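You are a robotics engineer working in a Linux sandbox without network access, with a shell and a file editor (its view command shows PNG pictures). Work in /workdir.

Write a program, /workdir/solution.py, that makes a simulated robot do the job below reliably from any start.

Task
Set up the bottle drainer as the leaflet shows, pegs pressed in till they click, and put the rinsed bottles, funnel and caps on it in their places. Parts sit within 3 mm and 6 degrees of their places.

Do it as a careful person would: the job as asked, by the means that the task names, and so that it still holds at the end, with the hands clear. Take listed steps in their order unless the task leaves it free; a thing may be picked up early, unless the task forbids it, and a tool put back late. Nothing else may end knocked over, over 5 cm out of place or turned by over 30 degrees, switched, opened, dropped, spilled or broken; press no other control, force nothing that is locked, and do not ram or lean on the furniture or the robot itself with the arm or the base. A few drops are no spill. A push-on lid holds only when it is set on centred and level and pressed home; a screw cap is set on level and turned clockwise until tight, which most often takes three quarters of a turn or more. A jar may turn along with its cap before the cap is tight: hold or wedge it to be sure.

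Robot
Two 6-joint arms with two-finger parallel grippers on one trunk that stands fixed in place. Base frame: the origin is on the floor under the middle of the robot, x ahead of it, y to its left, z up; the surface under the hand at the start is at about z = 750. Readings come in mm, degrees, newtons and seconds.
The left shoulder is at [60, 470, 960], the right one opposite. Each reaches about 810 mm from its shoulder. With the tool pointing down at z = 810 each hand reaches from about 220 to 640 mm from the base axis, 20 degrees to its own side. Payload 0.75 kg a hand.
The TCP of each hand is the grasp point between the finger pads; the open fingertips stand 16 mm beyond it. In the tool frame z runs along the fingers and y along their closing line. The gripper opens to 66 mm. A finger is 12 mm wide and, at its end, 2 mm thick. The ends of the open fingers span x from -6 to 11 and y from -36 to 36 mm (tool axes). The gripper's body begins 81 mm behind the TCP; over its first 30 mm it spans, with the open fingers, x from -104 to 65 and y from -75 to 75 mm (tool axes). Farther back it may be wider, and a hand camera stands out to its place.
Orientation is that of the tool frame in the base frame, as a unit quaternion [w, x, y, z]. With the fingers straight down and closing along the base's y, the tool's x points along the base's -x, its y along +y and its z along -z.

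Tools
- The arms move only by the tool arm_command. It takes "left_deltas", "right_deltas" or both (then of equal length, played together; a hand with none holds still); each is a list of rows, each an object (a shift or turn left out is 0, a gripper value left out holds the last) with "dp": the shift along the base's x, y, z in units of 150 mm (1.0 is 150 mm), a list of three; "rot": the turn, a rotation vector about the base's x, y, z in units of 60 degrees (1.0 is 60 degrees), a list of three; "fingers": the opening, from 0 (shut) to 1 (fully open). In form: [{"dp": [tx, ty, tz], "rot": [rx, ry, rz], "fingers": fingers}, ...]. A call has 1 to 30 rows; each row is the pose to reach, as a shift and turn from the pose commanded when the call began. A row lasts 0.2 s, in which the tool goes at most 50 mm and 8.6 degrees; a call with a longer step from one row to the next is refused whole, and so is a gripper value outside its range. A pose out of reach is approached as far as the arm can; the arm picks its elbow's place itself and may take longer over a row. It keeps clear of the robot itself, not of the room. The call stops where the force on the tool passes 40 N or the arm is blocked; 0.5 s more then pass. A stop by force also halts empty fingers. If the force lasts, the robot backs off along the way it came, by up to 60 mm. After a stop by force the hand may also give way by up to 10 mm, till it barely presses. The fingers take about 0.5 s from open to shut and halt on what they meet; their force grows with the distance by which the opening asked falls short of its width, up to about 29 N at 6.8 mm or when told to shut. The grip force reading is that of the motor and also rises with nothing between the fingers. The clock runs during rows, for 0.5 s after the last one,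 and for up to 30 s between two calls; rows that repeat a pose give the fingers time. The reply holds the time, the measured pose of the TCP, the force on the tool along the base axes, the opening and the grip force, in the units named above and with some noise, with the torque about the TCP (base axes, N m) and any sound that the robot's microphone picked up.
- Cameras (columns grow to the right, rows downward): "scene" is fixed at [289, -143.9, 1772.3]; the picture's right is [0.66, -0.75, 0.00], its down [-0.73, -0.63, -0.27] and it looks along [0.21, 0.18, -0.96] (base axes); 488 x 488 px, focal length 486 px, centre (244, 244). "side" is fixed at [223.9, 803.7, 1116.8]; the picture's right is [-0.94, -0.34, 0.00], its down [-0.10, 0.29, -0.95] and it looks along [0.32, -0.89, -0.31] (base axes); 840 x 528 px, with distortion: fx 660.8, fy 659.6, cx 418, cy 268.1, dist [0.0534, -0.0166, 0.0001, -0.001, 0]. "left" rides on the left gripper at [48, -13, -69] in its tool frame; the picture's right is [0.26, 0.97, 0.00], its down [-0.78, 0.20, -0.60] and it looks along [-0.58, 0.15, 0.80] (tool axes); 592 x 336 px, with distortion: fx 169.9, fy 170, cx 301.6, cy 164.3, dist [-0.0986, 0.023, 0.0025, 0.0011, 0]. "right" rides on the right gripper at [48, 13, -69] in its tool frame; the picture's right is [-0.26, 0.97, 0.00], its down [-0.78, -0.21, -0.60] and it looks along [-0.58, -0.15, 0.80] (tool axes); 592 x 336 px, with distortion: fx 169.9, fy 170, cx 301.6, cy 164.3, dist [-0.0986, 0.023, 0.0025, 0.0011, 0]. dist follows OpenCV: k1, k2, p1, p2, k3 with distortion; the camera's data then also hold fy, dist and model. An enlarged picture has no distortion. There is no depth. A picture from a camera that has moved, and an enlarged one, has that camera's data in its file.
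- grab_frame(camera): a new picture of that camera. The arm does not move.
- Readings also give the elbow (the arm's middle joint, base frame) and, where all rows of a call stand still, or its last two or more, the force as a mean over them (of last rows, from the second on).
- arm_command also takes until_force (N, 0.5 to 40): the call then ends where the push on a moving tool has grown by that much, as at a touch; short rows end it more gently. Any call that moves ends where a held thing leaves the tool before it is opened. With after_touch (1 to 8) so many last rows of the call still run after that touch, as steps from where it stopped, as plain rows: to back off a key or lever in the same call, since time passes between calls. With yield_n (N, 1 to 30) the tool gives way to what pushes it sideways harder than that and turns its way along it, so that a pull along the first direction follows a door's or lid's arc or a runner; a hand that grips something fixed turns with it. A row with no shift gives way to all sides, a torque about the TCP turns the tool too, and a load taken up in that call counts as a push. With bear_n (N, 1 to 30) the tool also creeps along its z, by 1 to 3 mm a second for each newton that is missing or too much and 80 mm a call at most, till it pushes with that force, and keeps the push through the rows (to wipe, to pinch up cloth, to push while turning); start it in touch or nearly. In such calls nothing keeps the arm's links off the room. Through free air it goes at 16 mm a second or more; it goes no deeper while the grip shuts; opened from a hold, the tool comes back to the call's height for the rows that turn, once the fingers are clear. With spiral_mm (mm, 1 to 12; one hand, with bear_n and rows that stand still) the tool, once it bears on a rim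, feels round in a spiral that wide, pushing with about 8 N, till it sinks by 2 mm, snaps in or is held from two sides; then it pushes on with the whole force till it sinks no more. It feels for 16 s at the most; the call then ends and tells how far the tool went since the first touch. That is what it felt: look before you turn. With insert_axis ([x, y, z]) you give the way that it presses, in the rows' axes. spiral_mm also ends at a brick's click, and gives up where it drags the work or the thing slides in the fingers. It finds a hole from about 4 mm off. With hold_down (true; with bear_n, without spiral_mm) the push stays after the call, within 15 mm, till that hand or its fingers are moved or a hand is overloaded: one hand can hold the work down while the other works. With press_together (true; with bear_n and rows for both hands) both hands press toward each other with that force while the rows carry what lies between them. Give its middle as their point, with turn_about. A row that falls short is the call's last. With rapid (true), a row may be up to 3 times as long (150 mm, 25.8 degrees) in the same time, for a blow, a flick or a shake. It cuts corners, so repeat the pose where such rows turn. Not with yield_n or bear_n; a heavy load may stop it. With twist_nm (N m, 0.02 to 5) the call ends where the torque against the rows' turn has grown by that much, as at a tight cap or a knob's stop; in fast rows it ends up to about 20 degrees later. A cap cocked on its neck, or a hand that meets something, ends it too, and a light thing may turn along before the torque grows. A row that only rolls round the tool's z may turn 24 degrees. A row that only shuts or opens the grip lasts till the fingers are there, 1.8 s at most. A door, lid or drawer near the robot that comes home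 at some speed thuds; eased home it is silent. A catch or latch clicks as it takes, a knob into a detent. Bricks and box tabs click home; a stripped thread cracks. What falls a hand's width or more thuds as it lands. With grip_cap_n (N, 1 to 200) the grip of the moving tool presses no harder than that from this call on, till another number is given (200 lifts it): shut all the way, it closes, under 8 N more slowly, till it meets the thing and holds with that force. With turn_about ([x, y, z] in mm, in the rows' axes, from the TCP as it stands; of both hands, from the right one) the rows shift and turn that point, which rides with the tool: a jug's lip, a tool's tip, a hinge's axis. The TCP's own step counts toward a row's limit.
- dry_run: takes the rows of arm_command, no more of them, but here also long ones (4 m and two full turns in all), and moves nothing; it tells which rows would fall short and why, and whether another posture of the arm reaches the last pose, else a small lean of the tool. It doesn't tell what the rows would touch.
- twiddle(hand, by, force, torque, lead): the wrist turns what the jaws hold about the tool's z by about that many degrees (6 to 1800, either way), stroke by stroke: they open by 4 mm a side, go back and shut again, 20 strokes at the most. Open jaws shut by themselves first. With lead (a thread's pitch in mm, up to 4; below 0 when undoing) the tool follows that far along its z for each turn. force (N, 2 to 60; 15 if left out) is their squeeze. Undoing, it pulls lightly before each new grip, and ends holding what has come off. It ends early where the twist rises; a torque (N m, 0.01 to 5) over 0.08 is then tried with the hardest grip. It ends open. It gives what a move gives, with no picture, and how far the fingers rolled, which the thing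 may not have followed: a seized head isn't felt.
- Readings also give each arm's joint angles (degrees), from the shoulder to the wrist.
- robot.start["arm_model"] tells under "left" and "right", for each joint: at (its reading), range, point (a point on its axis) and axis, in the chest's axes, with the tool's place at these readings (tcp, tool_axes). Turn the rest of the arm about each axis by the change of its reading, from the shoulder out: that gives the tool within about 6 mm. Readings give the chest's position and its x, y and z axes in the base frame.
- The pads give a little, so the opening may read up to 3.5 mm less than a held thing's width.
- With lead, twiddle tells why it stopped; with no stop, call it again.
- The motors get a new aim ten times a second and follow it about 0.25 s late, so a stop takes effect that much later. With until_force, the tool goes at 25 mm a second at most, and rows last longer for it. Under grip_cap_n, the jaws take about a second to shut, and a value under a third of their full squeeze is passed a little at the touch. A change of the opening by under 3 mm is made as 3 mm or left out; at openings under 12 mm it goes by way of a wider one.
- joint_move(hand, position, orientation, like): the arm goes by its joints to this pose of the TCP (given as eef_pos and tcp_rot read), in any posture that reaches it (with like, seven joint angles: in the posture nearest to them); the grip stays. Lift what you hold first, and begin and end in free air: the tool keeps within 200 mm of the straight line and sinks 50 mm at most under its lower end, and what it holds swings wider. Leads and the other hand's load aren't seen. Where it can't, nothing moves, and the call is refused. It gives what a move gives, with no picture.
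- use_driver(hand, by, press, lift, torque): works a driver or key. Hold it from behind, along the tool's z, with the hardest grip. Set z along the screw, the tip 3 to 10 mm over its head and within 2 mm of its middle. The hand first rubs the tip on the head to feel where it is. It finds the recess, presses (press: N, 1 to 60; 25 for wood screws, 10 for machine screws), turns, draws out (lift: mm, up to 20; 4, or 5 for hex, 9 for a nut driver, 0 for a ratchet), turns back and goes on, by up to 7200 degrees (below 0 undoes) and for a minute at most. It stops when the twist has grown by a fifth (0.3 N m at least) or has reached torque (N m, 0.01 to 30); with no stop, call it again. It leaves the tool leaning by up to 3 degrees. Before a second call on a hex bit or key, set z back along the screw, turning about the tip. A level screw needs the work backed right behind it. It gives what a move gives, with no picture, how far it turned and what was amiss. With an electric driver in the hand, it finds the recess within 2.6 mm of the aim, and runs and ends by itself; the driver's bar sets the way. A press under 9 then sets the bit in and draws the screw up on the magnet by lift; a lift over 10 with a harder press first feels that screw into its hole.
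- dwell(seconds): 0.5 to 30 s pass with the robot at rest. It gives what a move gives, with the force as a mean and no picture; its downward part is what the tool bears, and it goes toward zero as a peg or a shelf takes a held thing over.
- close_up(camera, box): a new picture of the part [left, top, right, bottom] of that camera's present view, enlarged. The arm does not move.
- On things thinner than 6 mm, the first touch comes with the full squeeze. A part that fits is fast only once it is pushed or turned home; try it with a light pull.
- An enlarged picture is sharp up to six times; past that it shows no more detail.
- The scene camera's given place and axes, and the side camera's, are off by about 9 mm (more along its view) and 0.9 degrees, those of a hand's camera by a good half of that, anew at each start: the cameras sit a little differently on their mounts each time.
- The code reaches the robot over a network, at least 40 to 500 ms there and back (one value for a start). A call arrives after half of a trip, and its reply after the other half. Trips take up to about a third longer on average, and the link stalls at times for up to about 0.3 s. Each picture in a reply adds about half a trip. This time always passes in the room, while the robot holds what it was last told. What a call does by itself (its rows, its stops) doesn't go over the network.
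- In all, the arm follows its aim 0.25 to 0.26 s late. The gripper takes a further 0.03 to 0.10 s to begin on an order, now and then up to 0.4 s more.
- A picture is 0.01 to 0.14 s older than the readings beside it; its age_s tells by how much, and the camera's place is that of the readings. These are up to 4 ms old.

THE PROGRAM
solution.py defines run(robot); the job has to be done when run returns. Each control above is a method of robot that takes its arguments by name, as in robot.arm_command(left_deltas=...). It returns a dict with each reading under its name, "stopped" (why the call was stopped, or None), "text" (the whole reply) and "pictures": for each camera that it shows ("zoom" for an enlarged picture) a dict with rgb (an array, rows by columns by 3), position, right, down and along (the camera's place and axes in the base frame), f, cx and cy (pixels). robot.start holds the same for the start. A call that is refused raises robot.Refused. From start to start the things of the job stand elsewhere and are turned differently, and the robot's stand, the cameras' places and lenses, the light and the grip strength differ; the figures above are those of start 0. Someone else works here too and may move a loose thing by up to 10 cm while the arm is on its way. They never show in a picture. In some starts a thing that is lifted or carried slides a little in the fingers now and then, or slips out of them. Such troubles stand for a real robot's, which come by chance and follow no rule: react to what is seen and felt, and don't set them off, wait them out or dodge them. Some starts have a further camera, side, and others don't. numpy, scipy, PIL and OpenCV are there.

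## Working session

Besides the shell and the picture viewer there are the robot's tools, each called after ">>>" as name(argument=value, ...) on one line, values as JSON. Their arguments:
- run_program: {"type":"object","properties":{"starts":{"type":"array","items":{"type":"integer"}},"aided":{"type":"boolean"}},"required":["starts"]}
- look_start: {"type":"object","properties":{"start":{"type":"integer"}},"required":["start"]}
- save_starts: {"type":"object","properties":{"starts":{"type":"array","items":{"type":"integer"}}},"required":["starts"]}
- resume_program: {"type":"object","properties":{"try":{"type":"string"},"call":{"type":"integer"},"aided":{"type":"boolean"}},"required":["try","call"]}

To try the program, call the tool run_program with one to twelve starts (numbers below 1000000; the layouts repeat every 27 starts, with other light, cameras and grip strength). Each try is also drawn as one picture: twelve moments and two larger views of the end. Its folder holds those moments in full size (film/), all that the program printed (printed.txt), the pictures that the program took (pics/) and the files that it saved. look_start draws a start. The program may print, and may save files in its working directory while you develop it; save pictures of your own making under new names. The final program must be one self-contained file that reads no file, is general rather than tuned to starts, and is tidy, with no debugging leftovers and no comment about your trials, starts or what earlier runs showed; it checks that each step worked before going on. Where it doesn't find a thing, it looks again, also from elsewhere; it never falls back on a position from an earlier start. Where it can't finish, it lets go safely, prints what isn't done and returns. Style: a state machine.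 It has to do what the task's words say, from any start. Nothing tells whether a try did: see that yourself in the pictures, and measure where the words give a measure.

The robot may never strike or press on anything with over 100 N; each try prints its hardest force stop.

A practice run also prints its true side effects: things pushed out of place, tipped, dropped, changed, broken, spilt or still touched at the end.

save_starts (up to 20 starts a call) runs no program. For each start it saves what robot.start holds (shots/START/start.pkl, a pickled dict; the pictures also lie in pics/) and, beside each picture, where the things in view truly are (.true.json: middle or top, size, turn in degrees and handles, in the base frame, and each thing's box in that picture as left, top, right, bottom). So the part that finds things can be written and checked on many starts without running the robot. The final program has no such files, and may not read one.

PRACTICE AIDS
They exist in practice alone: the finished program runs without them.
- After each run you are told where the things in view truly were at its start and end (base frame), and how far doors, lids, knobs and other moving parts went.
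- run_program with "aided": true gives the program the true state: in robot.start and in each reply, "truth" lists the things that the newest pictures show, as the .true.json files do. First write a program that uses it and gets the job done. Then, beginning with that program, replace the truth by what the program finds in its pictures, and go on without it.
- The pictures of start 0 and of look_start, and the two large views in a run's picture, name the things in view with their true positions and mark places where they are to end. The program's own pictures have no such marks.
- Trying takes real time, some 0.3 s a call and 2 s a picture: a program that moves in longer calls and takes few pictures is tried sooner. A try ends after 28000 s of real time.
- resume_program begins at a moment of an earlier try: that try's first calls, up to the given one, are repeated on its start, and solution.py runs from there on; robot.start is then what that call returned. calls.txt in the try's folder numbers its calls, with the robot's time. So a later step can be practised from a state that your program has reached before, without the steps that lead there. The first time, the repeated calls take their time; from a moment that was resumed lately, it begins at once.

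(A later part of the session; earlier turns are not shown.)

```bash
cd /workdir; cat src/d_arm.py
```

```text
# ---------------------------------------------------------------- the arms

LIMITS = np.array([[-160, 160], [-95, 65], [40, 160], [-166, 166], [14, 120], [-166, 166]], float)
STIFFNESS = np.array([1.2, 3.3, 4.5, .8, .8, .5])     # N m per degree
RUN_UP = np.array([1.2, 3.5, 1.5, 1.2, 1.2, 1.2])     # from how far a joint comes to rest repeatably
NIMBLE = np.array([1, .25, 1, .5, .5, .3])            # how well a joint takes small steps
ARM_FREEDOM = np.array([1, .7, .7, 3, 2, 3, 5, 5, 7, .6, .6, .6, 1.5, 1.5, 1.5, .4, .4])
OPEN = 66.0


def links(q):
    """Frames of the six joints and of the tool, from the shoulder."""
    q = np.moveaxis(np.asarray(q, float), -1, 0)
    frames = [spin(Z, q[0])]
    for step in (spin(Y, q[1]), shift(59.55, 0, 300) @ spin(Y, q[2]), shift(0, 0, 300) @ spin(Z, q[3]),
                 spin(Y, q[4]), spin(Z, q[5]), shift(0, 0, 199.74)):
        frames.append(frames[-1] @ step)
    return frames


def angles(tool):
    """Joint angles for a tool pose from the shoulder: elbow up, wrist bent forward. NaN if out of reach."""
    wrist = at(tool) - 199.74 * tool[..., :3, Z]
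    upper, offset = np.hypot(59.55, 300), np.arctan2(59.55, 300)
    cosine = (norm(wrist) ** 2 - upper ** 2 - 300 ** 2) / (600 * upper)
    bend = np.arccos(np.where(np.abs(cosine) < 1, cosine, np.nan))
    lean = np.arctan2(norm(wrist[..., :2]), wrist[..., Z]) - np.arctan2(300 * np.sin(bend), upper + 300 * cosine)
    q = np.degrees([np.arctan2(wrist[..., Y], wrist[..., X]), lean - offset, bend + offset])
    m = spin(Y, -q[1] - q[2]) @ spin(Z, -q[0]) @ tool
    hand = np.degrees([np.arctan2(m[..., Y, Z], m[..., X, Z]), np.arccos(np.clip(m[..., Z, Z], -1, 1)),
                       np.arctan2(m[..., Z, Y], -m[..., Z, X])])
    return np.moveaxis(np.concatenate([q, hand]), 0, -1)


def torques(q, point, force, joints=6):
    """Joint torques in N m from a force at a point, which is given from the shoulder."""
    frames = links(q)
    return np.array([np.cross(point - at(frame), force) @ frame[:3, axis] / 1000 * (k < joints)
                     for k, (frame, axis) in enumerate(zip(frames, (Z, Y, Y, Z, Y, Z)))])


def give(q):
    """By how much the joints sag under the arm's weight, and by how much their friction lets them trail."""
    frames = links(q)
    loads = ((at(frames[2]), 6.5, 2), (at(frames[3]), 5.5, 3), (carry(frames[6], [[-5, 0, -90]])[0], 6.5, 6))
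    torque = sum(torques(q, point, [0, 0, -weight], joints) for point, weight, joints in loads)
    return (torque * [0, .18, .075, .67, .25, 5] + [0, .11, .146, 0, -.07, 0],
            np.abs(torque) * [0, .075, 0, 0, 0, 0] + [.15, .58, .3, .1, .18, .1])


def hand_balls(side, opening):
    """The gripper as balls (x, y, z, radius) in the tool frame."""
    balls = []
    for z in (14.5, 12, 9, 5, 0, -6, -13, -22, -33, -45, -57):
        low, high, thick = (np.interp(-z, [-16, 0, 45, 60], values) for values in
                            ([-4, -8, -26, -23], [7, 11, 26, 23], [2, 8, 27, 22]))
        radius = thick / 2
        for x in np.linspace(low + radius, high - radius, int((high - low) / thick) + 1):
            balls += [(x, way * (opening / 2 + radius), z, radius) for way in (1, -1)]
    balls += list(grid([-32, -10, 12], np.linspace(-63, 63, 8), [-81], [14]))
    balls += [(52, -13 * side, -78, 15), (32, -8 * side, -83, 9), (-100, 0, -112, 27), (-68, 0, -122, 18),
              (-45, 0, -120, 18), (-8, 0, -115, 33), (0, 0, -150, 30), (0, 0, -180, 36), (0, 0, -205, 36)]
    return np.array(balls, float)


def carry_balls(pose, balls):
    centres = carry(pose, balls[:, :3])
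    return np.concatenate([centres, np.broadcast_to(balls[:, 3:], centres.shape[:-1] + (1,))], -1)


class Arm:
    """One arm. Joint angles are as they are read; poses are the true ones, after calibration."""

    def __init__(self, robot, name):
        self.robot, self.name, self.side = robot, name, 1 if name == 'left' else -1
        self.shoulder = shift(60, 470 * self.side, 960)
        self.errors = 0 * ARM_FREEDOM   # of the joints (6), the camera's mount (6) and the base (5)
        self.sounds, self.partner = '', None
        self.read(robot.start)
        self.mount = inv(self.shoulder @ links(self.q)[-1]) @ camera_pose(robot.start['pictures'][name])
        self.mount[:3, 3] = 47.7, -12.65 * self.side, -69.3
        self.aim, self.way, self.trim = self.q.copy(), np.zeros(6), np.zeros(6)
        self.engaged = None             # the shape that the fingers are round
        self.held = self.grip = None    # the thing in the fingers and its pose in the tool frame

    def read(self, reply):
        self.reply = reply
        self.sounds += ' '.join(line for line in reply['text'].splitlines() if line.startswith('heard'))
        self.opening = reply[self.name + '_opening']
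        q = np.array(reply[self.name + '_joint angles'])[[0, 1, 3, 4, 5, 6]]
        q[[0, 3, 5]] *= -self.side
        tool = shift(reply[self.name + '_eef_pos'])
        tool[:3, :3] = Rotation.from_quat(np.roll(reply[self.name + '_tcp_rot'], -1)).as_matrix()
        poses = self.shoulder @ links(q + np.r_[np.zeros((1, 6)), .01 * np.eye(6)])[-1]
        misses = change(poses, tool) / [.1, .1, .1, .06, .06, .06]
        slope = (misses[0] - misses[1:]) / .01
        self.q = q + np.linalg.solve(slope @ slope.T + np.eye(6) / .06 ** 2, slope @ misses[0])

    def base(self, errors):
        return self.shoulder @ twist([*errors[12:], 0])

    def frames(self, q, errors=None):
        errors = self.errors if errors is None else errors
        base = self.base(errors)
        return [base @ frame for frame in links(q + errors[:6])]

    def tool(self, q=None):
        return self.frames(self.q if q is None else q)[-1]

    def load(self):
        """The pose of the held thing."""
        return self.tool() @ self.grip

    def camera(self, q=None, errors=None):
        errors = self.errors if errors is None else errors
        return self.frames(self.q if q is None else q, errors)[-1] @ self.mount @ twist(errors[6:12])

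    def joints(self, tool):
        return angles(inv(self.base(self.errors)) @ tool) - self.errors[:6]

    def balls(self, q=None, opening=None, load=True):
        """The hand, what it holds and the forearm as balls in the world."""
        frames = self.frames(self.q if q is None else q)
        hand = hand_balls(self.side, self.opening if opening is None else opening)
        if load and self.held:
            hand = np.r_[hand, carry_balls(self.grip, self.held.shape.balls)]
        forearm = grid([0], [0], np.arange(-300, -20, 45), [34])
        return np.concatenate([carry_balls(frames[-1], hand), carry_balls(frames[3], forearm)], -2)

    def send(self, path, opening=None, **options):
        """Commands a list of joint angles, in as many rows as they need."""
        rows = [self.aim]
        for q in path:
            for count in range(1, 200):
                part = np.linspace(rows[-1], q, count + 1)
                poses = links(part)[-1]
                steps = change(poses[:-1], poses[1:])
                if norm(steps[:, :3]).max() < 48 and norm(steps[:, 3:]).max() < 8.3:
                    break
            rows += list(part[1:])
        grip = {} if opening is None else {'fingers': float(np.clip(opening / OPEN, 0, 1))}
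        while len(rows) > 1:
            poses = links(rows[:31])[-1]
            steps = change(poses[0], poses[1:])
            count = int(np.cumprod(norm(steps[:, 3:]) < 168).sum())
            deltas = [dict(grip, dp=list(step[:3] / 150), rot=list(step[3:] / 60)) for step in steps[:count]]
            reply = self.robot.arm_command(**{self.name + '_deltas': deltas}, **options)
            rows = rows[count:]
            self.aim = rows[0]
            for arm in (self, self.partner):
                arm.read(reply)
            if reply['stopped']:
                for arm in (self, self.partner):
                    arm.rest_at(arm.q - give(arm.q)[0])
                raise Trouble(f'the {self.name} arm was stopped: {reply["stopped"]}')

    def rest_at(self, q):
        """Gives the arm an absolute aim, since a stopped call leaves the last one unknown."""
        tool = self.shoulder @ links(q)[-1]
        like = np.insert(q * [-self.side, 1, 1, -self.side, 1, -self.side], 2, 0)
        turn = np.roll(Rotation.from_matrix(tool[:3, :3]).as_quat(), 1)
        self.aim, self.way, self.trim = q.copy(), np.zeros(6), np.zeros(6)
        try:
            self.read(self.robot.joint_move(hand=self.name, position=list(at(tool)), orientation=list(turn),
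                                            like=list(like)))
        except self.robot.Refused:
            self.aim = self.q.copy()

    def command(self, q):
        sag, trail = give(q)
        return q - sag + trail * self.way - self.trim

    def commands(self, path):
        """What takes the joints along a path, making up for sag and friction."""
        commands, last = [], self.q + self.aim - self.command(self.q)
        for q in path:
            self.way = np.clip(self.way + (q - last) / .15, -1, 1)
            commands.append(self.command(q))
            last = q
        return np.array(commands)

    def follow(self, path, opening=None):
        self.send(self.commands(path), opening)

    def line(self, start, goal, pace):
        """Joint angles along a straight line of the tool, pace mm apart."""
        path = self.joints(between(start, goal, int(norm(at(goal) - at(start)) / pace) + 1))
        if not np.isfinite(path).all() or np.abs(np.diff(np.r_[[self.q], path], axis=0)).max() > 45:
            raise Trouble(f'the {self.name} arm cannot go straight there')
        return path

    def glide(self, offset, pace=8.0):
        """Shifts the tool along a straight line."""
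        self.follow(self.line(self.tool(), shift(offset) @ self.tool(), pace))

    def steer(self, tool, pace=6.0):
        """Goes straight on to a pose, and notes by how much the joints miss it."""
        path = self.line(self.tool(), tool, pace)
        self.follow(np.r_[path, path[-1:]])
        self.trim = self.trim + .5 * np.clip(self.q - path[-1], -1, 1)

    def settle(self, tool, onward, within=1.2, rounds=2, path=(), opening=None):
        """Brings the tool to rest at a pose, each joint arriving the way that it has to go on."""
        q, ahead = self.joints(tool), self.joints(shift(onward) @ tool)
        if not np.isfinite(q + ahead).all():
            raise Trouble(f'the {self.name} arm cannot reach there')
        way = np.where(np.abs(ahead - q) > .1, np.sign(ahead - q), 1.0)
        back = -way * RUN_UP
        away = at(self.tool(q + back + 2 * give(q)[1] * way)) - at(tool)
        back += (q - ahead) * max(0, (away @ onward / norm(onward) + 3) / norm(onward))
        for _ in range(rounds):
            self.way = way
            aim = self.command(q)
            path = [waypoint - give(waypoint)[0] for waypoint in path]
            self.send(path + [aim + back * k / 6 for k in (6, 6, 5, 4, 3, 2, 1, 0, 0)], opening)
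            self.trim = self.trim + .6 * np.clip(self.q - q, -1.5, 1.5)
            path = ()
            if norm(at(self.tool()) - at(tool)) < within:
                break

    def creep(self, tool, point, within=.6, rounds=6):
        """Nudges the joints till a point in the tool frame is straight over or under where a tool pose has it."""
        weight = np.array([1, 1, .15, .6, .6, .3]) ** 2
        for _ in range(rounds):
            poses = self.tool(self.q + np.r_[np.zeros((1, 6)), .01 * np.eye(6)])
            misses = change(poses @ shift(point), tool @ shift(point))
            if norm(misses[0, :2]) < within:
                break
            slope = (misses[0] - misses[1:]) / .01
            step = np.linalg.solve(slope * weight @ slope.T + np.diag((1.2 / NIMBLE) ** 2), slope * weight @ misses[0])
            step[1] = max(step[1], 0)
            way = np.clip(self.way + step / .1, -1, 1)
            nudge, self.way = .8 * step + .7 * give(self.q)[1] * (way - self.way), way
            self.send([self.aim + nudge] * 2)
        self.trim = self.trim + self.command(self.q) - self.aim

    def push(self, aims, point, forces):
        """Commands joint angles together with the deflections that press down at a point."""
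        per_newton = torques(self.q + self.errors[:6], point - at(self.shoulder), [0, 0, -1]) / STIFFNESS
        self.send(aims + np.outer(forces, per_newton))

    def ease(self):
        """Stops pressing."""
        self.way, self.trim = np.zeros(6), np.zeros(6)
        self.send(np.linspace(self.aim, self.command(self.q), 4)[1:])

    def open(self, opening, rows=1):
        self.send([self.aim] * rows, opening)

    def close(self, shape):
        """Closes the fingers, gently on a soft thing, and tells whether they hold it."""
        self.send([self.aim], 0, grip_cap_n=14 if shape.soft else 200)
        return self.holds(shape)

    def holds(self, shape):
        return shape.width - (9 if shape.soft else 5) < self.opening < shape.width + 3

    def squeeze(self, shape, pose):
        """How the fingers flatten a soft thing at a pose, in the thing's frame."""
        grip = inv(self.tool()) @ pose
        return inv(grip) @ np.diag([1, min(1, (self.opening + 1.2) / shape.width) if shape.soft else 1, 1, 1]) @ grip
```

```bash
cd /workdir; cat src/e_plan.py
```

```text
# ---------------------------------------------------------------- planning

def clearances(solids, balls):
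    """Each ball's distance from the nearest solid, up to 40 mm."""
    gaps = np.full(balls.shape[:-1], 40.0)
    flat, out = balls.reshape(-1, 4), gaps.reshape(-1)
    for solid in solids if len(flat) else ():
        size = np.abs(solid.pose[:3, :3]) @ solid.half + 40
        near = np.flatnonzero(np.abs(flat[:, Z] - solid.pose[Z, 3]) < size[Z] + flat[:, 3])
        near = near[(np.abs(flat[near, :2] - at(solid.pose)[:2]) < size[:2] + flat[near, 3:]).all(1)]
        out[near] = np.minimum(out[near], solid.distance(flat[near, :3]) - flat[near, 3])
    return gaps


def gap_between(balls, others):
    apart = cdist(balls.reshape(-1, 4)[:, :3], others[:, :3]) - others[:, 3]
    return (apart.min(-1).reshape(balls.shape[:-1]) - balls[..., 3]).min(-1)


def strain(q):
    """A cost of postures that are stretched or near a limit; it soars past one."""
    room = np.nan_to_num(np.minimum(q - LIMITS[:, 0], LIMITS[:, 1] - q), nan=-9)
    cost = ramp(room, np.array([10, 12, 25, 15, 20, 12]), 0) ** 2 * [1, 1, 2, 1, 1, 1] + 4 * np.maximum(-room, 0)
    return np.where((room > -4).all(-1), cost.sum(-1), np.inf)


def crowding(gaps, least, plenty):
    """A cost of narrow gaps; it soars under the least one."""
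    cost = 3 * ramp(gaps, plenty, least) ** 2 + 4 * np.maximum(least - gaps, 0)
    return np.where(gaps > least - 4, cost, np.inf)


def rate(arm, ways, opening, solids):
    """The cost of each row of tool poses, from the arm's strain and the hand's room."""
    q = arm.joints(ways)
    cost = strain(q).max(-1) + np.nan_to_num(np.ptp(q, axis=-2).max(-1) / 60) ** 2
    good = np.isfinite(cost)
    if good.any():
        gaps = clearances(solids, arm.balls(q[good], opening, load=False)).min(-2)
        tips = np.flatnonzero(hand_balls(arm.side, opening)[:, Z] > -10)
        cost[good] += crowding(gaps[:, tips].min(-1), 0, 4) + crowding(np.delete(gaps, tips, -1).min(-1), 2, 14)
    return cost


def grips(shape):
    """Poses of the tool in a thing's frame, with the cost of carrying and of setting the thing so."""
    top, rolls = shape.top, [0, 180]
    if shape.kind == 'peg':
        ideal, setting = 45, np.r_[grid([38, 50], [35, 45, 52, 60, 68], [0], [4]), grid([44], [60, 68], [0], [12.5])]
        carrying = np.r_[grid([top - 14], [0, 25, 45, 65], rolls, [4]), grid([top - 24], [70, 90, 110], rolls, [12.5])]
    elif shape.kind == 'rail':
        ideal, setting, carrying = 25, grid([24], [0, 15, 25, 35, 45], rolls, [9]), np.zeros((0, 4))
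    elif shape.kind == 'cap':
        ideal, setting = 25, grid([12], [0, 15, 25, 35, 42, 48], rolls, [8])
        carrying = np.r_[grid([9], [60, 90], rolls, [6]), grid([5], [140, 160, 180], rolls, [12])]
    elif shape.kind == 'funnel':
        ideal, setting = 30, grid([48, 59], [10, 20, 30, 40, 50, 60, 75], rolls, [7])
        carrying = grid([56], [0, 90], rolls, [7])
    else:
        ideal, setting = 60, grid(top - np.array([14, 26, 45]), [35, 45, 55, 65, 75, 90], rolls, [5])
        carrying = np.r_[grid([36, 48], [70, 90, 110, 125], rolls, [5]), grid([top - 14], [110, 140, 180], rolls, [5])]
    height, tilt, roll, depth = np.r_[setting, carrying].T
    poses = shift(np.outer(height, [0, 0, 1])) @ aimed(FACET if shape.kind == 'bottle' else 0, tilt, roll)
    poses = poses @ shift(np.outer(depth, [0, 0, -1]) - [1.5, 0, 0])
    body = hand_balls(1, shape.width + 6)
    gaps = clearances(shape.solids, carry_balls(poses, body[body[:, Z] < -50])).min(-1)
    to_carry = crowding(gaps, 2, 8) + (depth > 10) * 1.5
    to_set = np.where(np.arange(len(poses)) < len(setting), ((tilt - ideal) / 40) ** 2 + roll / 360, np.inf)
    fit = gaps > 2
    return poses[fit], to_carry[fit], to_set[fit]


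def attitudes(shape, fallen=False):
    """The ways in which a thing rests on a plane: as it was laid out, or as it may lie after a fall."""
    if not fallen:
        rests = [spin(Y, -90) if shape.kind == 'bottle' else np.eye(4)]
    elif shape.kind == 'bottle':
        rests = [spin(Y, -90), spin(X, 180), spin(X, 90)]
    else:
        rests = [spin(Y, tilt) for tilt in {'peg': [92], 'funnel': [0, 108], 'cap': [0, 90], 'rail': [0]}[shape.kind]]
    poses = []
    for rest in rests:
        rest = shift(0, 0, -carry_balls(rest, shape.balls).dot([0, 0, 1, -1]).min()) @ rest
        upright = shape.round and abs(rest[Z, Z]) > .99
        poses.append(spin(Z, np.arange(1 if upright else 30) * 12.0) @ rest)
    return np.concatenate(poses)


def roomy(shape):
    """The opening with which the fingers go around a thing."""
    return min(OPEN, shape.width + (10 if shape.kind == 'cap' else 16))


def loose(shape):
    """The opening with which the fingers let a thing go."""
    return shape.width + {'cap': 7, 'bottle': 14, 'drainer': 15}.get(shape.kind, 10)


def hover_height(thing):
    """How far above its place a thing is clear of what it goes on or into."""
    if thing.shape.kind in ('bottle', 'funnel'):
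        return thing.base.shape.top - thing.place[Z, 3] + 10
    return {'peg': 17.0, 'rail': 14.0, 'cap': 20.0}[thing.shape.kind]


def rail_way(side):
    """Poses of the rail from its place, for the arm on one side.

    The corner farthest from the shoulder dips into the trough first. The rail then slides against the trough's end
    and its side, which square it, and is laid flat.
    """
    out = np.array([1, -side, 1])
    corner = out * [16.8, 109.8, 0]
    x, y, z, roll, pitch = np.transpose([(-3, -3, 13, 8, 1.2), (-3, -3, 3.5, 8, 1.2), (-3, 3, 3.5, 8, 1.2),
                                         (-3, 2.5, 3, 8, 0), (3, 1.5, 3, 8, 0), (2.5, 1.5, 2, 0, 0)])
    return shift(corner + out * np.c_[x, y, z]) @ spin(X, side * pitch) @ spin(Y, roll) @ shift(-corner)


STANDOFF, LIFT, HANDOVER_COST = 45.0, 30.0, 2.5
FACET = 4.7                                    # off its wide axis, a bottle has flats that lie well on the pads
LINE_OF_SIGHT = np.array([-.15, 0, .989])      # of a hand's camera past the fingers, in the tool frame
SPOUT_DROPS = (2.0, 12.0, 24.0, 36.0, 48.0)
Move = namedtuple('Move', 'cost arm grip drop', defaults=(0.0,))     # grip: the tool's pose in the thing's frame


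def cheapest(moves):
    return min(moves, key=lambda move: move.cost)


class Room:
    """Where things stand, and what the arms can do there."""

    def __init__(self, things):
        self.things, self.deck, self.centre, self.trays, self.backdrop = things, None, None, [], []
        self.furniture = [block((100, 1100), (-900, 900), (600, TABLE)), block((-300, 165), (-700, 700), (600, 835))]

    def pose(self, thing, deck=None):
        return thing.pose if thing.seat is None else (self.deck if deck is None else deck) @ thing.seat

    def move(self, correction):
        self.deck = correction @ self.deck
        self.centre = at(self.deck)[:2]
        for solids in (self.trays, self.backdrop):
            solids[:] = [solid.placed(correction) for solid in solids]
        for thing in self.things:
            thing.pose = None if thing.pose is None else correction @ thing.pose

    def add_tray(self, shape, pose):
        x, y = shape.corners.max(0)[:2]
        self.trays += [solid.placed(level(pose, 0)) for solid in open_box(x, y, 4, TABLE, TRAY, TRAY_RIM)]

    def add_backdrop(self, tray):
        """The leaflet behind the drainer and the basket behind the parts tray, as near as they may stand."""
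        x, y = self.centre
        front = max([tray[X, 3] + 127] + [thing.pose[X, 3] + 28 for thing in self.things
                                          if thing.shape is CAP and thing.pose is not None])
        self.backdrop = [block((0, 60), (-170, 340), (0, 290)).placed(shift(x + 118, y, TABLE) @ spin(Y, 22)),
                         block((front, front + 350), (y - 450, y - 165), (TABLE, TABLE + 85))]

    def stands(self):
        """The trays and the drainer."""
        drainer = [] if self.deck is None else open_box(98, 128, 3, TABLE - DECK, 0, 5)
        return self.trays + [solid.placed(self.deck) for solid in drainer]

    def solids(self, *leaving_out):
        return self.furniture + self.backdrop + self.stands() + [
            solid.placed(self.pose(thing)) for thing in self.things
            if thing not in leaving_out and self.pose(thing) is not None for solid in thing.shape.solids]

    def floor(self, point):
        """The height of the table, tray or deck under a point."""
        heights = np.array([TABLE, TRAY, DECK])
        probes = np.c_[np.tile(point[:2], (3, 1)), heights - 1.5, np.zeros(3)]
        return heights[clearances(self.stands(), probes) < 0].max(initial=TABLE)

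    def allot(self, thing):
        """Gives a place the one of the like loose parts that stands most in the open."""
        alike = [other for other in self.things
                 if other.shape is thing.shape and other.colour == thing.colour and other.seat is None]
        found = [other for other in alike if other.pose is not None]
        if found:
            best = max(found, key=lambda other: other.pose[Y, 3] if thing.shape is CAP else other.slot or -999)
            for key in ('pose', 'slot'):
                vars(thing)[key], vars(best)[key] = vars(best)[key], vars(thing)[key]

    def takes(self, arm, thing, poses, where=None):
        """For each grip, the best way to take a thing from where it is, or from elsewhere."""
        poses = thing.shape.turns @ poses[:, None]
        tools = (self.pose(thing) if where is None else where) @ poses
        ways = [tools @ shift(0, 0, -STANDOFF), tools @ shift(0, 0, -18), tools, shift(0, 0, LIFT) @ tools]
        cost = rate(arm, np.stack(ways, 2), roomy(thing.shape), self.solids(thing))
        return [Move(row.min(), arm, turned_grips[row.argmin()]) for turned_grips, row in zip(poses, cost)]

    def sets(self, arm, thing, poses):
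        """For each grip, the best way to set a thing in its place."""
        poses, solids, moves = thing.shape.turns @ poses[:, None], self.solids(thing), []
        for drop in SPOUT_DROPS if thing.shape is FUNNEL else (0.0,):
            place = shift(0, 0, drop) @ self.deck @ thing.place
            ways = [shift(0, 0, height) @ place @ poses for height in np.linspace(0, hover_height(thing) - drop, 4)]
            ways += [place @ poses @ shift(0, 0, -back) for back in (STANDOFF / 2, STANDOFF)]
            ways += [place @ rail_way(arm.side)[-2] @ poses] if thing.shape is RAIL else []
            cost = rate(arm, np.stack(ways, 2), loose(thing.shape), solids) + drop / 12
            moves.append([Move(row.min(), arm, turned_grips[row.argmin()], drop)
                          for turned_grips, row in zip(poses, cost)])
        return [cheapest(choices) for choices in zip(*moves)]

    def final_grips(self, arm, thing):
        """The grips with which an arm can set a thing, the best first."""
        poses, to_carry, to_set = grips(thing.shape)
        fit = np.isfinite(to_set)
        moves = [Move(move.cost + cost, arm, pose) for move, pose, cost
                 in zip(self.sets(arm, thing, poses[fit]), poses[fit], (to_carry + to_set)[fit])]
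        return sorted((move for move in moves if np.isfinite(move.cost)), key=lambda move: move.cost)

    def fetching(self, arms, thing):
        """The best way to take a thing, and whether it has to change hands then."""
        poses, to_carry, _ = grips(thing.shape)
        finals = {arm: self.final_grips(arm, thing) for arm in arms}
        direct, passed = [Move(np.inf, None, None)], [Move(np.inf, None, None)]
        for arm, moves in finals.items():
            takes = self.takes(arm, thing, np.array([move.grip for move in moves])) if moves else []
            direct += [take._replace(cost=take.cost + move.cost) for take, move in zip(takes, moves)]
        for giver, taker in (arms, arms[::-1]):
            if finals[taker] and finals[taker][0].cost + HANDOVER_COST < cheapest(direct).cost:
                takes = [take._replace(cost=take.cost + cost)
                         for take, cost in zip(self.takes(giver, thing, poses), to_carry)]
                for take in sorted(takes, key=lambda take: take.cost)[:24]:
                    if take.cost + finals[taker][0].cost + HANDOVER_COST < cheapest(direct + passed).cost:
                        second = (finals[taker] if thing.shape is FUNNEL
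                                  else second_grips(thing.shape, take, finals[taker]))[0]
                        passed.append(take._replace(cost=take.cost + HANDOVER_COST + second.cost))
        best = cheapest(direct + passed)
        if not np.isfinite(best.cost):
            raise Trouble(f'no hand can bring the {thing.name} to its place')
        return best, best.cost < cheapest(direct).cost

    def relay(self, thing, first, seconds):
        """Where on the table, in front of the drainer, one hand leaves a thing for the other: the tool's pose."""
        choices = []
        for y in np.arange(-80, 81, 20):
            where = level(self.deck @ shift(-142, y, 0), TABLE)
            if clearances(self.solids(thing)[1:], carry_balls(where, thing.shape.balls)).min() > 10:
                leave = self.takes(first.arm, thing, first.grip[None], where)[0]
                take = cheapest(self.takes(seconds[0].arm, thing, np.array([move.grip for move in seconds]), where))
                choices.append(Move(leave.cost + take.cost, first.arm, where @ leave.grip))
        if not choices or not np.isfinite(cheapest(choices).cost):
            raise Trouble(f'there is no spot to leave the {thing.name} for the other hand')
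        return cheapest(choices).grip

    def aside(self, arm):
        """The tool's pose for laying what it holds on a free spot, as level as the hand can."""
        shape, solids = arm.held.shape, self.solids(arm.held)
        spots = grid(self.centre[X] + np.arange(-150, 61, 21), self.centre[Y] + np.arange(-380, 341, 24), [0])
        spots[:, Z] = [self.floor(spot) for spot in spots]
        spots = spots[spots[:, Z] < DECK]
        rests = np.r_[spin(Z, np.arange(0, 360, 15)) @ attitudes(shape, True)[0], attitudes(shape, True)[::2]]
        rolls = shape.turns[::max(1, len(shape.turns) // 12)]
        turned_tools = (rests[:, None] @ rolls).reshape(-1, 4, 4) @ inv(arm.grip)
        for swing in (0, 15, -15, 35, -35, 60, -60):
            tools = turned_tools @ spin(Y, swing)
            balls = carry_balls(tools @ arm.grip, shape.balls)
            anchors = np.c_[balls[..., :2].mean(1), (balls[..., Z] - balls[..., 3]).min(1) - 1]
            tools = (shift(spots[:, None] - anchors) @ tools).reshape(-1, 4, 4)
            cost = strain(arm.joints(tools)) + 2 * tools[:, Z, Z] + np.random.default_rng(0).random(len(tools))
            tools = tools[np.argsort(cost)[:1500]]
            balls = carry_balls(shift(0, 0, 12) @ tools @ arm.grip, shape.balls[::3])
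            tools = tools[clearances(solids, balls).min(-1) > 11.5][:200]
            ways = np.stack([tools, shift(0, 0, LIFT) @ tools, tools @ shift(0, 0, -STANDOFF)], 1)
            cost = rate(arm, ways, loose(shape), solids) if len(tools) else [np.inf]
            if min(cost) < 6:
                return tools[np.argmin(cost)]
        raise Trouble(f'there is no spot to put the {arm.held.name} down')

    def onward_grips(self, thing, first):
        """The ways in which the other hand can take a thing over and then set it, the best first."""
        return second_grips(thing.shape, first, self.final_grips(first.arm.partner, thing))[:8]

    def meeting(self, thing, first, seconds):
        """Where in the air one hand gives a thing to the other: its pose, and the taker's grip."""
        middle = shift(-thing.shape.middle)
        attitudes = twist(np.c_[np.zeros((2500, 3)), Rotation.random(2500, 1).as_rotvec(degrees=True)])
        points = grid([270, 340, 410], [-90, 0, 90], [1010, 1080])
        poses = (shift(points)[:, None] @ attitudes @ middle).reshape(-1, 4, 4)
        giving = first.arm.joints(poses @ first.grip)
        cost = strain(giving) + np.abs(giving - first.arm.q).max(-1) / 150 + (poses[:, Z, 3] - 1000) / 200
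        poses, cost, solids = poses[np.isfinite(cost)], cost[np.isfinite(cost)], self.solids(thing)
        backs = shift(np.outer([0, STANDOFF, 2 * STANDOFF], [0, 0, -1]))
        for second in seconds:
            ways = [move.arm.joints((poses @ move.grip)[:, None] @ backs) for move in (first, second)]
            total = cost + second.cost + sum(strain(q).max(-1) + np.ptp(q, axis=1).max(-1) / 50 for q in ways)
            for k in np.argsort(total)[:min(60, np.isfinite(total).sum())]:
                hands = [move.arm.balls(q[k], OPEN, load=False) for move, q in zip((first, second), ways)]
                hands.append(carry_balls(poses[k], thing.shape.balls))
                if (min(clearances(solids, balls).min() for balls in hands) > 35
                        and gap_between(hands[0][0, -9:], hands[1][0, -9:]) > 30):
                    return poses[k], second.grip
        raise Trouble(f'the hands cannot meet to pass the {thing.name}')


def second_grips(shape, first, moves):
    """The ways in which a second hand can grip what the first one holds, the best first."""
    backs = shift(np.outer([0, 20, STANDOFF], [0, 0, -1]))
    holding = carry_balls(first.grip, hand_balls(first.arm.side, shape.width))
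    leaving = carry_balls(first.grip @ backs, hand_balls(first.arm.side, loose(shape))).reshape(-1, 4)
    found = []
    for move in moves[:24]:
        poses = shape.turns @ move.grip
        coming = carry_balls(poses[:, None] @ backs, hand_balls(move.arm.side, roomy(shape)))
        gripping = carry_balls(poses, hand_balls(move.arm.side, shape.width))
        gaps = np.minimum(gap_between(coming, holding).min(-1), gap_between(gripping, leaving))
        found += [Move(move.cost + cost, move.arm, pose) for pose, cost in zip(poses, crowding(gaps, 2, 12))]
    return sorted(found, key=lambda move: move.cost)


def detours(start, goal):
    """Lists of waypoints between two postures, the plainest first: none, lifts of the shoulder, ways round."""
    up, chance = -np.eye(6)[1], np.random.default_rng(0)
    lifts = grid([0, 4, 8, 13, 19, 27], [0, 4, 8, 13, 19, 27])
    for first, last in lifts[np.argsort(lifts.sum(1) + lifts.max(1) / 2)]:
        yield [q + lift * up for q, lift in ((start, first), (goal, last)) if lift]
    for _ in range(120):
        via = start + chance.random(6).round() * (goal - start) + chance.normal([0, -15, 0, 0, 0, 0], [12, 12, 15, 9, 9, 0])
        yield [start + 8 * up] * chance.integers(2) + [np.clip(via, *LIMITS.T)]


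def route(room, arm, goal, opening=None):
    """Waypoints to some joint angles, and the room to spare on them."""
    solids, others, best = room.solids(arm.held), arm.partner.balls(), None
    for count, waypoints in enumerate(detours(arm.q, goal)):
        corners = [arm.q] + waypoints + [goal]
        q = np.concatenate([np.linspace(a, b, 2 + int(np.abs(b - a).max() / 2)) for a, b in zip(corners, corners[1:])])
        balls = arm.balls(q, max(arm.opening, opening or 0))
        gaps = clearances(solids, balls).min(-1)
        gaps[::3] = np.minimum(gaps[::3], gap_between(balls[::3, ::3], others[::3]) - 10)
        gone = np.r_[0, np.cumsum(norm(np.diff(at(arm.tool(q)), axis=0)))]
        needed = np.minimum(25, np.minimum(gaps[0] - 3 + .2 * gone, gaps[-1] - 3 + .2 * (gone[-1] - gone)))
        spare = (gaps - needed).min() - 50 * (gaps.min() < min(gaps[0], 0) - 3)
        if best is None or spare > best[1]:
            best = [q for q in waypoints for _ in range(2)], spare
        if spare >= 0 or count == 35 and (best[1] > -8 or not arm.partner.held and best[1] < -45):
            break
    return best


def lookouts(room, arm, target, distances, lowest):
    """Postures in which a hand's camera sees a point past the fingers, and the lines of sight."""
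    attitudes = aimed(*grid(np.arange(-180, 180, 20), np.arange(0, 91, 15), np.arange(-180, 180, 30)).T)
    sight = attitudes[:, :3, :3] @ LINE_OF_SIGHT
    steep = -sight[:, Z] > np.sin(np.radians(lowest))
    attitudes, sight = attitudes[steep], sight[steep]
    eyes = np.concatenate([shift(target - far * sight) @ attitudes for far in distances])
    q, sight = arm.joints(eyes @ shift(-at(arm.mount))), np.tile(sight, (len(distances), 1))
    good = strain(q) < 1.2
    good[good] = clearances(room.solids(), arm.balls(q[good], OPEN)[:, ::2]).min(-1) > 38
    return q[good], sight[good]


def in_sight(arm, q, points):
    """For each posture, the share of some points that a hand's camera has in its picture, clear of the fingers."""
    local = carry(inv(arm.camera(q)), points)
    fingers = carry_balls(inv(arm.mount), hand_balls(arm.side, OPEN))
    fingers = fingers[fingers[:, Z] > 25]
    far = norm(fingers[:, :3])
    cosines = local / norm(local)[..., None] @ (fingers[:, :3] / far[:, None]).T
    hidden = (cosines > np.cos(np.arcsin(fingers[:, 3] / far) + .03)).any(-1)
    return ((np.abs(local[..., :2]) < local[..., Z:] * [1.4, .88]).all(-1) & ~hidden).mean(-1)


def outposts(room, worker, ways, points):
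    """Postures, the best first, from which the idle hand sees the points that go with each of a worker's poses."""
    watcher, postures, every = worker.partner, worker.joints(ways), points.reshape(-1, 3)
    target = (at(room.deck) + 2 * every.mean(0)) / 3
    q, sight = lookouts(room, watcher, target, (300, 370, 440), 24)
    toward = target - at(watcher.camera())
    if 250 < norm(toward) < 480:
        q, sight = np.r_[[watcher.q], q], np.r_[[toward / norm(toward)], sight]
    own, far = every.mean(0) - at(worker.camera(postures[0])), np.abs(q - watcher.q).max(1)
    corners = carry(room.deck, grid([-98, 0, 98], [-128, 0, 128], [0]))
    cost = (strain(q) + 2.5 * (sight @ own / norm(own)) ** 2 + 6 * (sight[:, Z] + .6) ** 2
            + norm(at(watcher.camera(q)) - target) / 200 + np.minimum(far, 8 + far / 10) / 10
            - 8 * in_sight(watcher, q, every) - 3 * in_sight(watcher, q, corners))
    q, cost = q[np.argsort(cost)[:600]], np.sort(cost)[:600]
    hands, lenses, solids = worker.balls(postures, load=False)[:, ::2], at(watcher.camera(q)), room.solids()
    for hand, marks in zip(hands, points):
        lines = marks[:, None] + np.linspace(.08, .6, 14)[:, None] * (lenses[:, None] - marks)[:, :, None]
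        lines = np.concatenate([lines, np.zeros(lines.shape[:-1] + (1,))], -1)
        blocked = np.minimum(clearances(solids, lines).min(-1), gap_between(lines, hand)) < 3
        cost += 5 * blocked.mean(1) / len(ways)
    q = q[np.argsort(cost)[:200]]
    return q[gap_between(watcher.balls(q, OPEN)[:, ::2], np.r_[hands.reshape(-1, 4), worker.balls()]) > 45]


def overlooks(room, arm, spot, slant):
    """Postures, the best first, from which a hand's camera sees all round a spot of the table, at some slant."""
    target = np.r_[spot[:2], DECK + 40]
    q, sight = lookouts(room, arm, target, (280, 340, 400), 30)
    corners = target + grid([-100, 0, 100], [-130, 0, 130], [-40, 90])
    return q[np.argsort(strain(q) + 6 * norm(sight - slant) ** 2 - 8 * in_sight(arm, q, corners))]


def telling_postures(arm, q, deck, count):
    """Those among some postures whose pictures of the deck tell most about an arm's errors."""
    loose_errors = ARM_FREEDOM * np.r_[np.ones(12), 10, 10, 1, 1, 1]
    seen = np.array([inv(arm.camera(q, arm.errors + step)) @ deck for step in .01 * np.diag(loose_errors)])
    slopes = np.moveaxis(untwist(inv(inv(arm.camera(q)) @ deck) @ seen), 0, -1) / .01
    news = np.einsum('nia,nib,i->nab', slopes, slopes, np.array([.4, .4, .6, .15, .15, .08]) ** -2.)
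    known, chosen, last = np.eye(len(loose_errors)), [], arm.q
    for _ in range(count):
        gain = np.linalg.slogdet(known + news)[1] - np.abs(q - last).max(1) / 150
        known, last = known + news[gain.argmax()], q[gain.argmax()]
        chosen.append(last)
    ordered = [arm.q]
    while chosen:
        ordered.append(chosen.pop(int(np.argmin([np.abs(p - ordered[-1]).max() for p in chosen]))))
    return ordered[1:]


def fit_errors(arms, sightings, deck):
    """Fits the arms' errors and the deck's pose to the deck as their cameras saw it."""
    def unpack(values):
        errors = dict(zip(arms, values[3:].reshape(len(arms), -1) * ARM_FREEDOM))
        return errors, deck @ twist([20 * values[0], 20 * values[1], 0, 0, 0, 2 * values[2]])

    def misses(values):
        errors, pose = unpack(values)
        return np.concatenate([values] + [weight @ untwist(inv(arm.camera(q, errors[arm]) @ seen) @ pose)
                                          for arm, q, seen, weight in sightings])
    start = np.concatenate([np.zeros(3)] + [arm.errors / ARM_FREEDOM for arm in arms])
    result = least_squares(misses, start, loss='soft_l1', f_scale=2, max_nfev=25, xtol=1e-4)
    errors, pose = unpack(result.x)
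    for arm in arms:
        arm.errors = errors[arm]
    return pose, np.abs(result.fun[len(start):].reshape(-1, 6)).max(1)
```

```bash
cd /workdir/dev; cat hooks.py all.py build.py logv.py fin.py tr.sh
```

```text
# ---- development hooks
import pickle,time,traceback,os
np.set_printoptions(precision=2,suppress=True,linewidth=200)
class G: fits=[]; views=[]; calls=[]; job=None; t=0; n=0; truth={}; resume=None; lines=[]; summary=[]; most=12; loud=False
class Spy:
    def __init__(s,r): s.r=r; s.start=r.start; s.Refused=r.Refused
    def __getattr__(s,name):
        def call(**kw):
            G.n+=1; r=getattr(s.r,name)(**kw); G.t=r.get('time',G.t)
            if r.get('truth'): G.truth=r['truth']
            if name in('arm_command','joint_move'):
                extra=[l for l in r['text'].split('\n') if not l.startswith(('left','right','time','chest'))]
                if any(extra): say('  reply:',' | '.join(extra))
            else: G.pic=r.get('pictures')
            return r
        return call
def say(*a):
    G.lines.append('[%d %.0f] '%(G.n,G.t)+' '.join(map(str,a)))
    if G.loud or os.environ.get('LOUD'): print(G.lines[-1],flush=True)
_look=Eyes.look
def look(s,camera,*a,**k):
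    v=_look(s,camera,*a,**k); v.id=len(G.views)
    G.views.append(dict(n=G.n,camera=camera,jpg=cv2.imencode('.png',v.raw)[1],lens=v.lens,q={h:x.q.copy() for h,x in s.arms.items()},opening={h:x.opening for h,x in s.arms.items()},truth=G.truth,pose=v.pose.copy()))
    return v
Eyes.look=look
_fit=Fit.__init__
def fit(s,views,shape,colour,guess,spread,about=None,reach=6.,squeeze=np.eye(4),floor=0.):
    _fit(s,views,shape,colour,guess,spread,about,reach,squeeze,floor)
    name=[k for k,v in globals().items() if v is shape][0]
    G.fits.append(dict(n=G.n,views=[(v.id,v.pose.copy(),cv2.imencode('.png',v.hidden)[1],G.job.eyes.white[v.camera].copy()) for v in views],shape=name,colour=colour,guess=guess,spread=spread,about=about,reach=reach,floor=floor,doubts=[v.doubt for v in views],squeeze=squeeze,far=s.last,pose=s.pose,support=s.support,seen=s.seen))
    say('    fit#%d'%(len(G.fits)-1),name,colour,[v.camera for v in views],'sup %.2f/%d'%(s.support,s.seen),change(guess@shift(shape.middle),s.pose@shift(shape.middle)).round(1))
Fit.__init__=fit
_send=Arm.send
def send(s,path,opening=None,**k):
    a0=s.aim.copy(); _send(s,path,opening,**k)
    G.calls.append(dict(n=G.n,t=G.t,h=s.name,path=np.array(path),a0=a0,aim=s.aim.copy(),q=s.q.copy(),way=s.way.copy(),trim=s.trim.copy(),opening=s.opening,held=s.held and s.held.name,F=s.reply[s.name+'_ft_force'],M=s.reply[s.name+'_wrist_torque'],who=traceback.extract_stack()[-2].name))
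Arm.send=send
_settle=Arm.settle
def settle(s,tool,*a,**k):
    n=G.n; _settle(s,tool,*a,**k); say('    settle',s.name,G.n-n,'err',change(tool,s.tool()),'q',s.q.round(0))
Arm.settle=settle
def state_of(j):
    return dict(arms={a.name:{k:getattr(a,k) for k in('errors','mount','aim','way','trim','grip')}|{'held':a.held and a.held.name,'engaged':a.engaged is not None} for a in j.arms},
      deck=j.room.deck,centre=j.room.centre,solids={k:[(s.pose,s.half,s.radius) for s in getattr(j.room,k)] for k in('backdrop','trays')},
      things={t.name:(t.pose,t.seat,t.slot,t.done,t.tries,t.clicked) for t in j.room.things},scene=j.eyes.scene,white=dict(j.eyes.white),thing=j.thing and j.thing.name,arm=j.arm and j.arm.name,
      extra={k:v for k,v in vars(j).items() if isinstance(v,(np.ndarray,float,int))})
def restore(j,st):
    for a in j.arms:
        d=dict(st['arms'][a.name]); h=d.pop('held'); vars(a).update(d); a.held=h and thing(h); a.engaged=thing(st['thing']).shape if a.engaged else None
    j.room.deck=st['deck']; j.room.centre=st['centre']; j.eyes.scene=st['scene']; j.eyes.white=st['white']; vars(j).update(st['extra'])
    for k,v in st['solids'].items(): setattr(j.room,k,[Solid(*s) for s in v])
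    for t in j.room.things: t.pose,t.seat,t.slot,t.done,t.tries,t.clicked=st["things"][t.name]
    j.thing=st['thing'] and thing(st['thing']); j.arm=st['arm'] and getattr(j,st['arm'])
STATES={}
def mark(name):
    STATES[G.n]=pickle.loads(pickle.dumps(dict(state_of(G.job),state=name)))
def dump(): pickle.dump(dict(views=G.views,fits=G.fits,calls=G.calls,states=STATES),open('log.pkl','wb'))
def thing(name): return [t for t in G.job.room.things if t.name==name][0]
def desc(g):
    z=g[:3,Z]; p=at(g@shift(1.5,0,6)); return 'h%.0f tilt%.0f head%.0f roll%d'%(p[Z],np.degrees(np.arccos(-z[Z])),np.degrees(np.arctan2(z[Y],z[X])),0 if g[Z,X]<=0 else 180)
def machine(j,stop=None):
    state=getattr(j,G.resume[1]['state']) if G.resume else j.start
    while state:
        name=state.__name__; mark(name)
        if stop and stop(j,name): break
        if name!='choose': say('==',name,j.thing and j.thing.name,j.arm and j.arm.held and j.arm.name+' '+desc(inv(j.arm.grip)) or '','cpu %.0f'%time.process_time())
        try: state=state()
        except (Trouble,j.left.robot.Refused) as trouble:
            say('TROUBLE',name,j.thing and j.thing.name,trouble); G.summary.append(f'{G.n} {name} {j.thing and j.thing.name}: {trouble}')
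            state=j.recover if j.troubles<G.most else None
        if name=='check' and j.thing.seat is not None:
            say('  seat',untwist(inv(j.thing.place)@j.thing.seat),'miss',np.array(j.thing.miss()))
            if not j.thing.done or state==j.straighten: G.summary.append(f'{G.n} redo {j.thing.name} {np.array(j.thing.miss())}')
        if name=='survey': say('  found',' '.join(t.name+str(carry(t.pose,[t.shape.middle])[0].round().astype(int)) if t.pose is not None else t.name+'?' for t in j.room.things if t.seat is None and t.slot is None))
        if name=='calibrate': say('  errors',j.right.errors,j.left.errors,'deck',at(j.room.deck),yaw(j.room.deck))
def dev(body):
    def run(robot):
        spy=Spy(robot)
        if G.resume:
            G.n=G.resume[0]; spy.start=dict(spy.dwell(seconds=.5)); spy.start['pictures']={c:spy.grab_frame(camera=c)['pictures'][c] for c in('scene','left','right')}
        G.job=Job(spy)
        if G.resume: restore(G.job,G.resume[1])
        try: body(G.job)
        except Exception: traceback.print_exc(file=__import__('sys').stdout); G.summary.append(traceback.format_exc()[-400:])
        finally:
            dump(); open('trace.txt','w').write('\n'.join(G.lines)+'\n')
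            print('SUMMARY done %d/18;'%sum(t.done for t in G.job.room.things),' | '.join(G.summary)[:1500])
    return run
_measure=Job.measure
def measure(j):
    r=_measure(j); a=j.arm; say('  measure slide %.1f'%r,'offset',j.offset().round(1),'top',j.offset([0,0,j.thing.shape.top])[:2].round(1),'turn',change(j.tool_for(np.eye(4)),a.tool())[3:].round(1)); return r
Job.measure=measure
_steer=Arm.steer
def steer(s,tool,*a,**k): _steer(s,tool,*a,**k); say('    steer',s.name,'err',change(tool,s.tool()))
Arm.steer=steer
_push=Arm.push
def push(s,aims,point,forces): _push(s,aims,point,forces); say('    push',forces[-1],'offset',G.job.offset(),'F',s.reply[s.name+'_ft_force'])
Arm.push=push
_close=Arm.close
def close(s,*a,**k):
    r=_close(s,*a,**k); say('    gripped',s.name,s.opening,'N',s.reply[s.name+'_finger_force']); return r
Arm.close=close
_creep=Arm.creep
def creep(s,tool,point,*a,**k):
    n=G.n; e=lambda:change(tool@shift(point),s.tool()@shift(point)); e0=e(); _creep(s,tool,point,*a,**k); say('    creep',G.n-n,e0[:3].round(1),'->',e().round(1))
Arm.creep=creep
_fetching=Room.fetching
def fetching(s,*a):
    m,p=_fetching(s,*a); say('    plan cost %.1f'%m.cost,m.arm.name,desc(m.grip),'passing' if p else ''); return m,p
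Room.fetching=fetching
_seated=Eyes.fit_seated
def seated(s,views,t):
    f=_seated(s,views,t); say('    seated',t.name,'sup %.2f/%d'%(f.support,f.seen),untwist(inv(s.room.deck@t.place)@f.pose).round(1)); return f
Eyes.fit_seated=seated
run=dev(machine)
"""python build.py [dev files...] [@RUN:CALL]  -> solution.py"""
import sys,glob,pickle,base64,zlib
src=''.join(open(f).read() for f in sorted(glob.glob('/workdir/src/[a-z]_*.py')))
for f in sys.argv[1:]:
    if f[0]=='@':
        run,call=f[1:].split(':'); L=pickle.load(open(glob.glob(f'/workdir/runs/{run}*')[0]+'/log.pkl','rb'))
        src+=f'\nG.resume=({int(call)},pickle.loads(__import__("zlib").decompress(__import__("base64").b64decode({base64.b64encode(zlib.compress(pickle.dumps(L["states"][int(call)])))!r}))))\n'
    else: src+='\n\n'+open('/workdir/dev/'+f).read()
open('/workdir/solution.py','w').write(src.rstrip()+'\n'); compile(src,'solution.py','exec'); print(len(src.splitlines()),'lines')
"""python logv.py RUN f82 f85 v30 ... : draws fits (f) or plain views (v) of a run's log into v/log.png"""
from lib import *
def getlog(run):
    d=glob.glob(f'/workdir/runs/{run}*')[0] if not os.path.isdir(run) else run
    return pickle.load(open(d+'/log.pkl','rb'))
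def mkview(L,i,pose=None,hidden=None,white=(212,212,192)):
    d=L['views'][i]; v=View.__new__(View); v.raw=cv2.imdecode(d['jpg'],1); v.lens=d['lens']; v.pose=d['pose'] if pose is None else pose
    v.rgb=(v.raw/np.asarray(white)).astype(np.float32); v.size=np.array(v.raw.shape[1::-1]); v.camera=d['camera']
    v.hidden=np.zeros(v.raw.shape[:2],np.uint8) if hidden is None else cv2.imdecode(hidden,0); return v
def fitviews(L,k): return [mkview(L,*x) for x in L['fits'][k]['views']]
def crop(im,v,shape,pose,scale,m=25):
    u,d=v.project(carry(pose,shape.corners)); u=u[d>12]*scale
    if not len(u): return im
    lo=np.clip(u.min(0)-m*scale,0,np.array(im.shape[1::-1])-20).astype(int); hi=np.maximum(np.clip(u.max(0)+m*scale,0,im.shape[1::-1]).astype(int),lo+20); return im[lo[1]:hi[1],lo[0]:hi[0]]
def fitsize(im,W=640,H=480):
    s=min(W/im.shape[1],H/im.shape[0]); return cv2.resize(im,None,fx=s,fy=s,interpolation=cv2.INTER_AREA if s<1 else cv2.INTER_CUBIC)
def dots(im,v,shape,pose,scale,col):
    P,n=outline(v,shape,pose,True)
    if len(P):
        for u in (v.project(carry(pose,P))[0]+.5)*scale-.5: cv2.circle(im,(int(round(u[0])),int(round(u[1]))),0 if scale<2 else 1,col,-1)
def show(v,shape,poses,label='',whole=False,W=640,H=480):
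    u,d=v.project(carry(poses[0][0],shape.corners)); u=np.clip(u[d>12],0,v.size)
    ext=v.size if whole or not len(u) else np.minimum(np.ptp(u,axis=0)+50,v.size); s=min(W/ext[0],H/ext[1],4)
    im=draw(v,[],s)
    for p,c in poses: dots(im,v,shape,p,s,c)
    if not whole: im=crop(im,v,shape,poses[0][0],s)
    im=np.ascontiguousarray(im[:H,:W]); cv2.putText(im,label,(3,14),0,.5,(255,255,0),1); return im
if __name__=='__main__':
    L=getlog(sys.argv[1]); ims=[]; args=[a for a in sys.argv[2:] if a[0]!='-']; n=2 if len(args)<=3 else 3; W,H=(640,440) if n==2 else (500,380)
    for a in args:
        k=int(a[1:])
        if a[0] in 'fF':
            f=L['fits'][k]; sh=globals()[f['shape']]
            for v in fitviews(L,k): ims.append(show(v,sh,[(f['pose'],(255,0,0))]+([(f['guess'],(0,0,255))] if '-g' in sys.argv else []),f'{a} {v.camera} {f["support"]:.2f}',a[0]=='F',W,H))
        else:
            v=mkview(L,k); im=fitsize(draw(v,[]),W,H); cv2.putText(im,f'{a} n{L["views"][k]["n"]} {v.camera}',(3,14),0,.5,(255,255,0),1); ims.append(im)
    save('/workdir/v/log.png',tile(ims,min(n,len(ims)))); print(len(L['views']),'views',len(L['fits']),'fits')
"""python fin.py RUN: true offsets of the placed things at the end (aided runs), with the program's own estimate"""
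from logv import *
def places(room_deck):
    return {t.name:room_deck@t.place@shift(0,0,t.shape.middle[Z]) for t in leaflet()}
def rel(tr):
    d=[t for t in tr if t['name']=='bottle drainer'][0]; D=shift(*d['centre'][:2],DECK)@spin(Z,d['yaw']+90); P=places(D); out={}
    for t in tr:
        key={'long peg':'long peg','rinsed cap':'cap ','cap rail':'cap rail','small funnel':'funnel'}.get(t['name'],t['name'][7:])
        c=[(norm(at(p)[:2]-t['centre'][:2]),n) for n,p in P.items() if key in n and (key!='cap ' or 'rail' not in n) and t is not d]
        if c and min(c)[0]<15:
            n=min(c)[1]; o=at(inv(P[n])@shift(t['centre'])); out[n]=(o,min(t['tilt'],180-t['tilt']),(t['yaw']-d['yaw']+90)%180-90)
    return out
if __name__=='__main__':
  for d in sorted(glob.glob(f'/workdir/runs/{sys.argv[1]}*'),key=lambda d:int(d.split('start')[1])):
    L=getlog(d); tr=[v['truth'] for v in L['views'] if v['camera']=='scene' and v['truth'] and v['truth'][0]['name']=='bottle drainer'][-1]
    st=L['states'][max(L['states'])]['things']; T={t.name:t for t in leaflet()}; s=''
    for n,(o,tilt,turn) in rel(tr).items():
        s+=f' | {n[:2] if "peg" in n else n.split()[0][:3]+n[4:5]*("cap" in n)} {o[0]:.1f},{o[1]:.1f} t{tilt}'
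        if st[n][1] is not None and 'peg' not in n:
            e=inv(T[n].place)@st[n][1]; m=carry(e,[T[n].shape.middle])[0]
            s+=f' ({m[0]:.1f},{m[1]:.1f} t{np.degrees(np.arccos(min(1,e[2,2]))):.0f})'+(f' y{turn:.0f}({(yaw(e)+90)%180-90:.0f})' if 'bottle' in n else '')
    print(d.split('start')[1],s)
#!/bin/bash
grep -v "'scene'\]\|DRAINER\|settle" /workdir/runs/$1/trace.txt | awk -F'[][ ]' -v a=$2 -v b=$3 '$2>=a && $2<=b' | sed 's/  */ /g; s/cpu.*//' | cut -c1-${4:-170}
```

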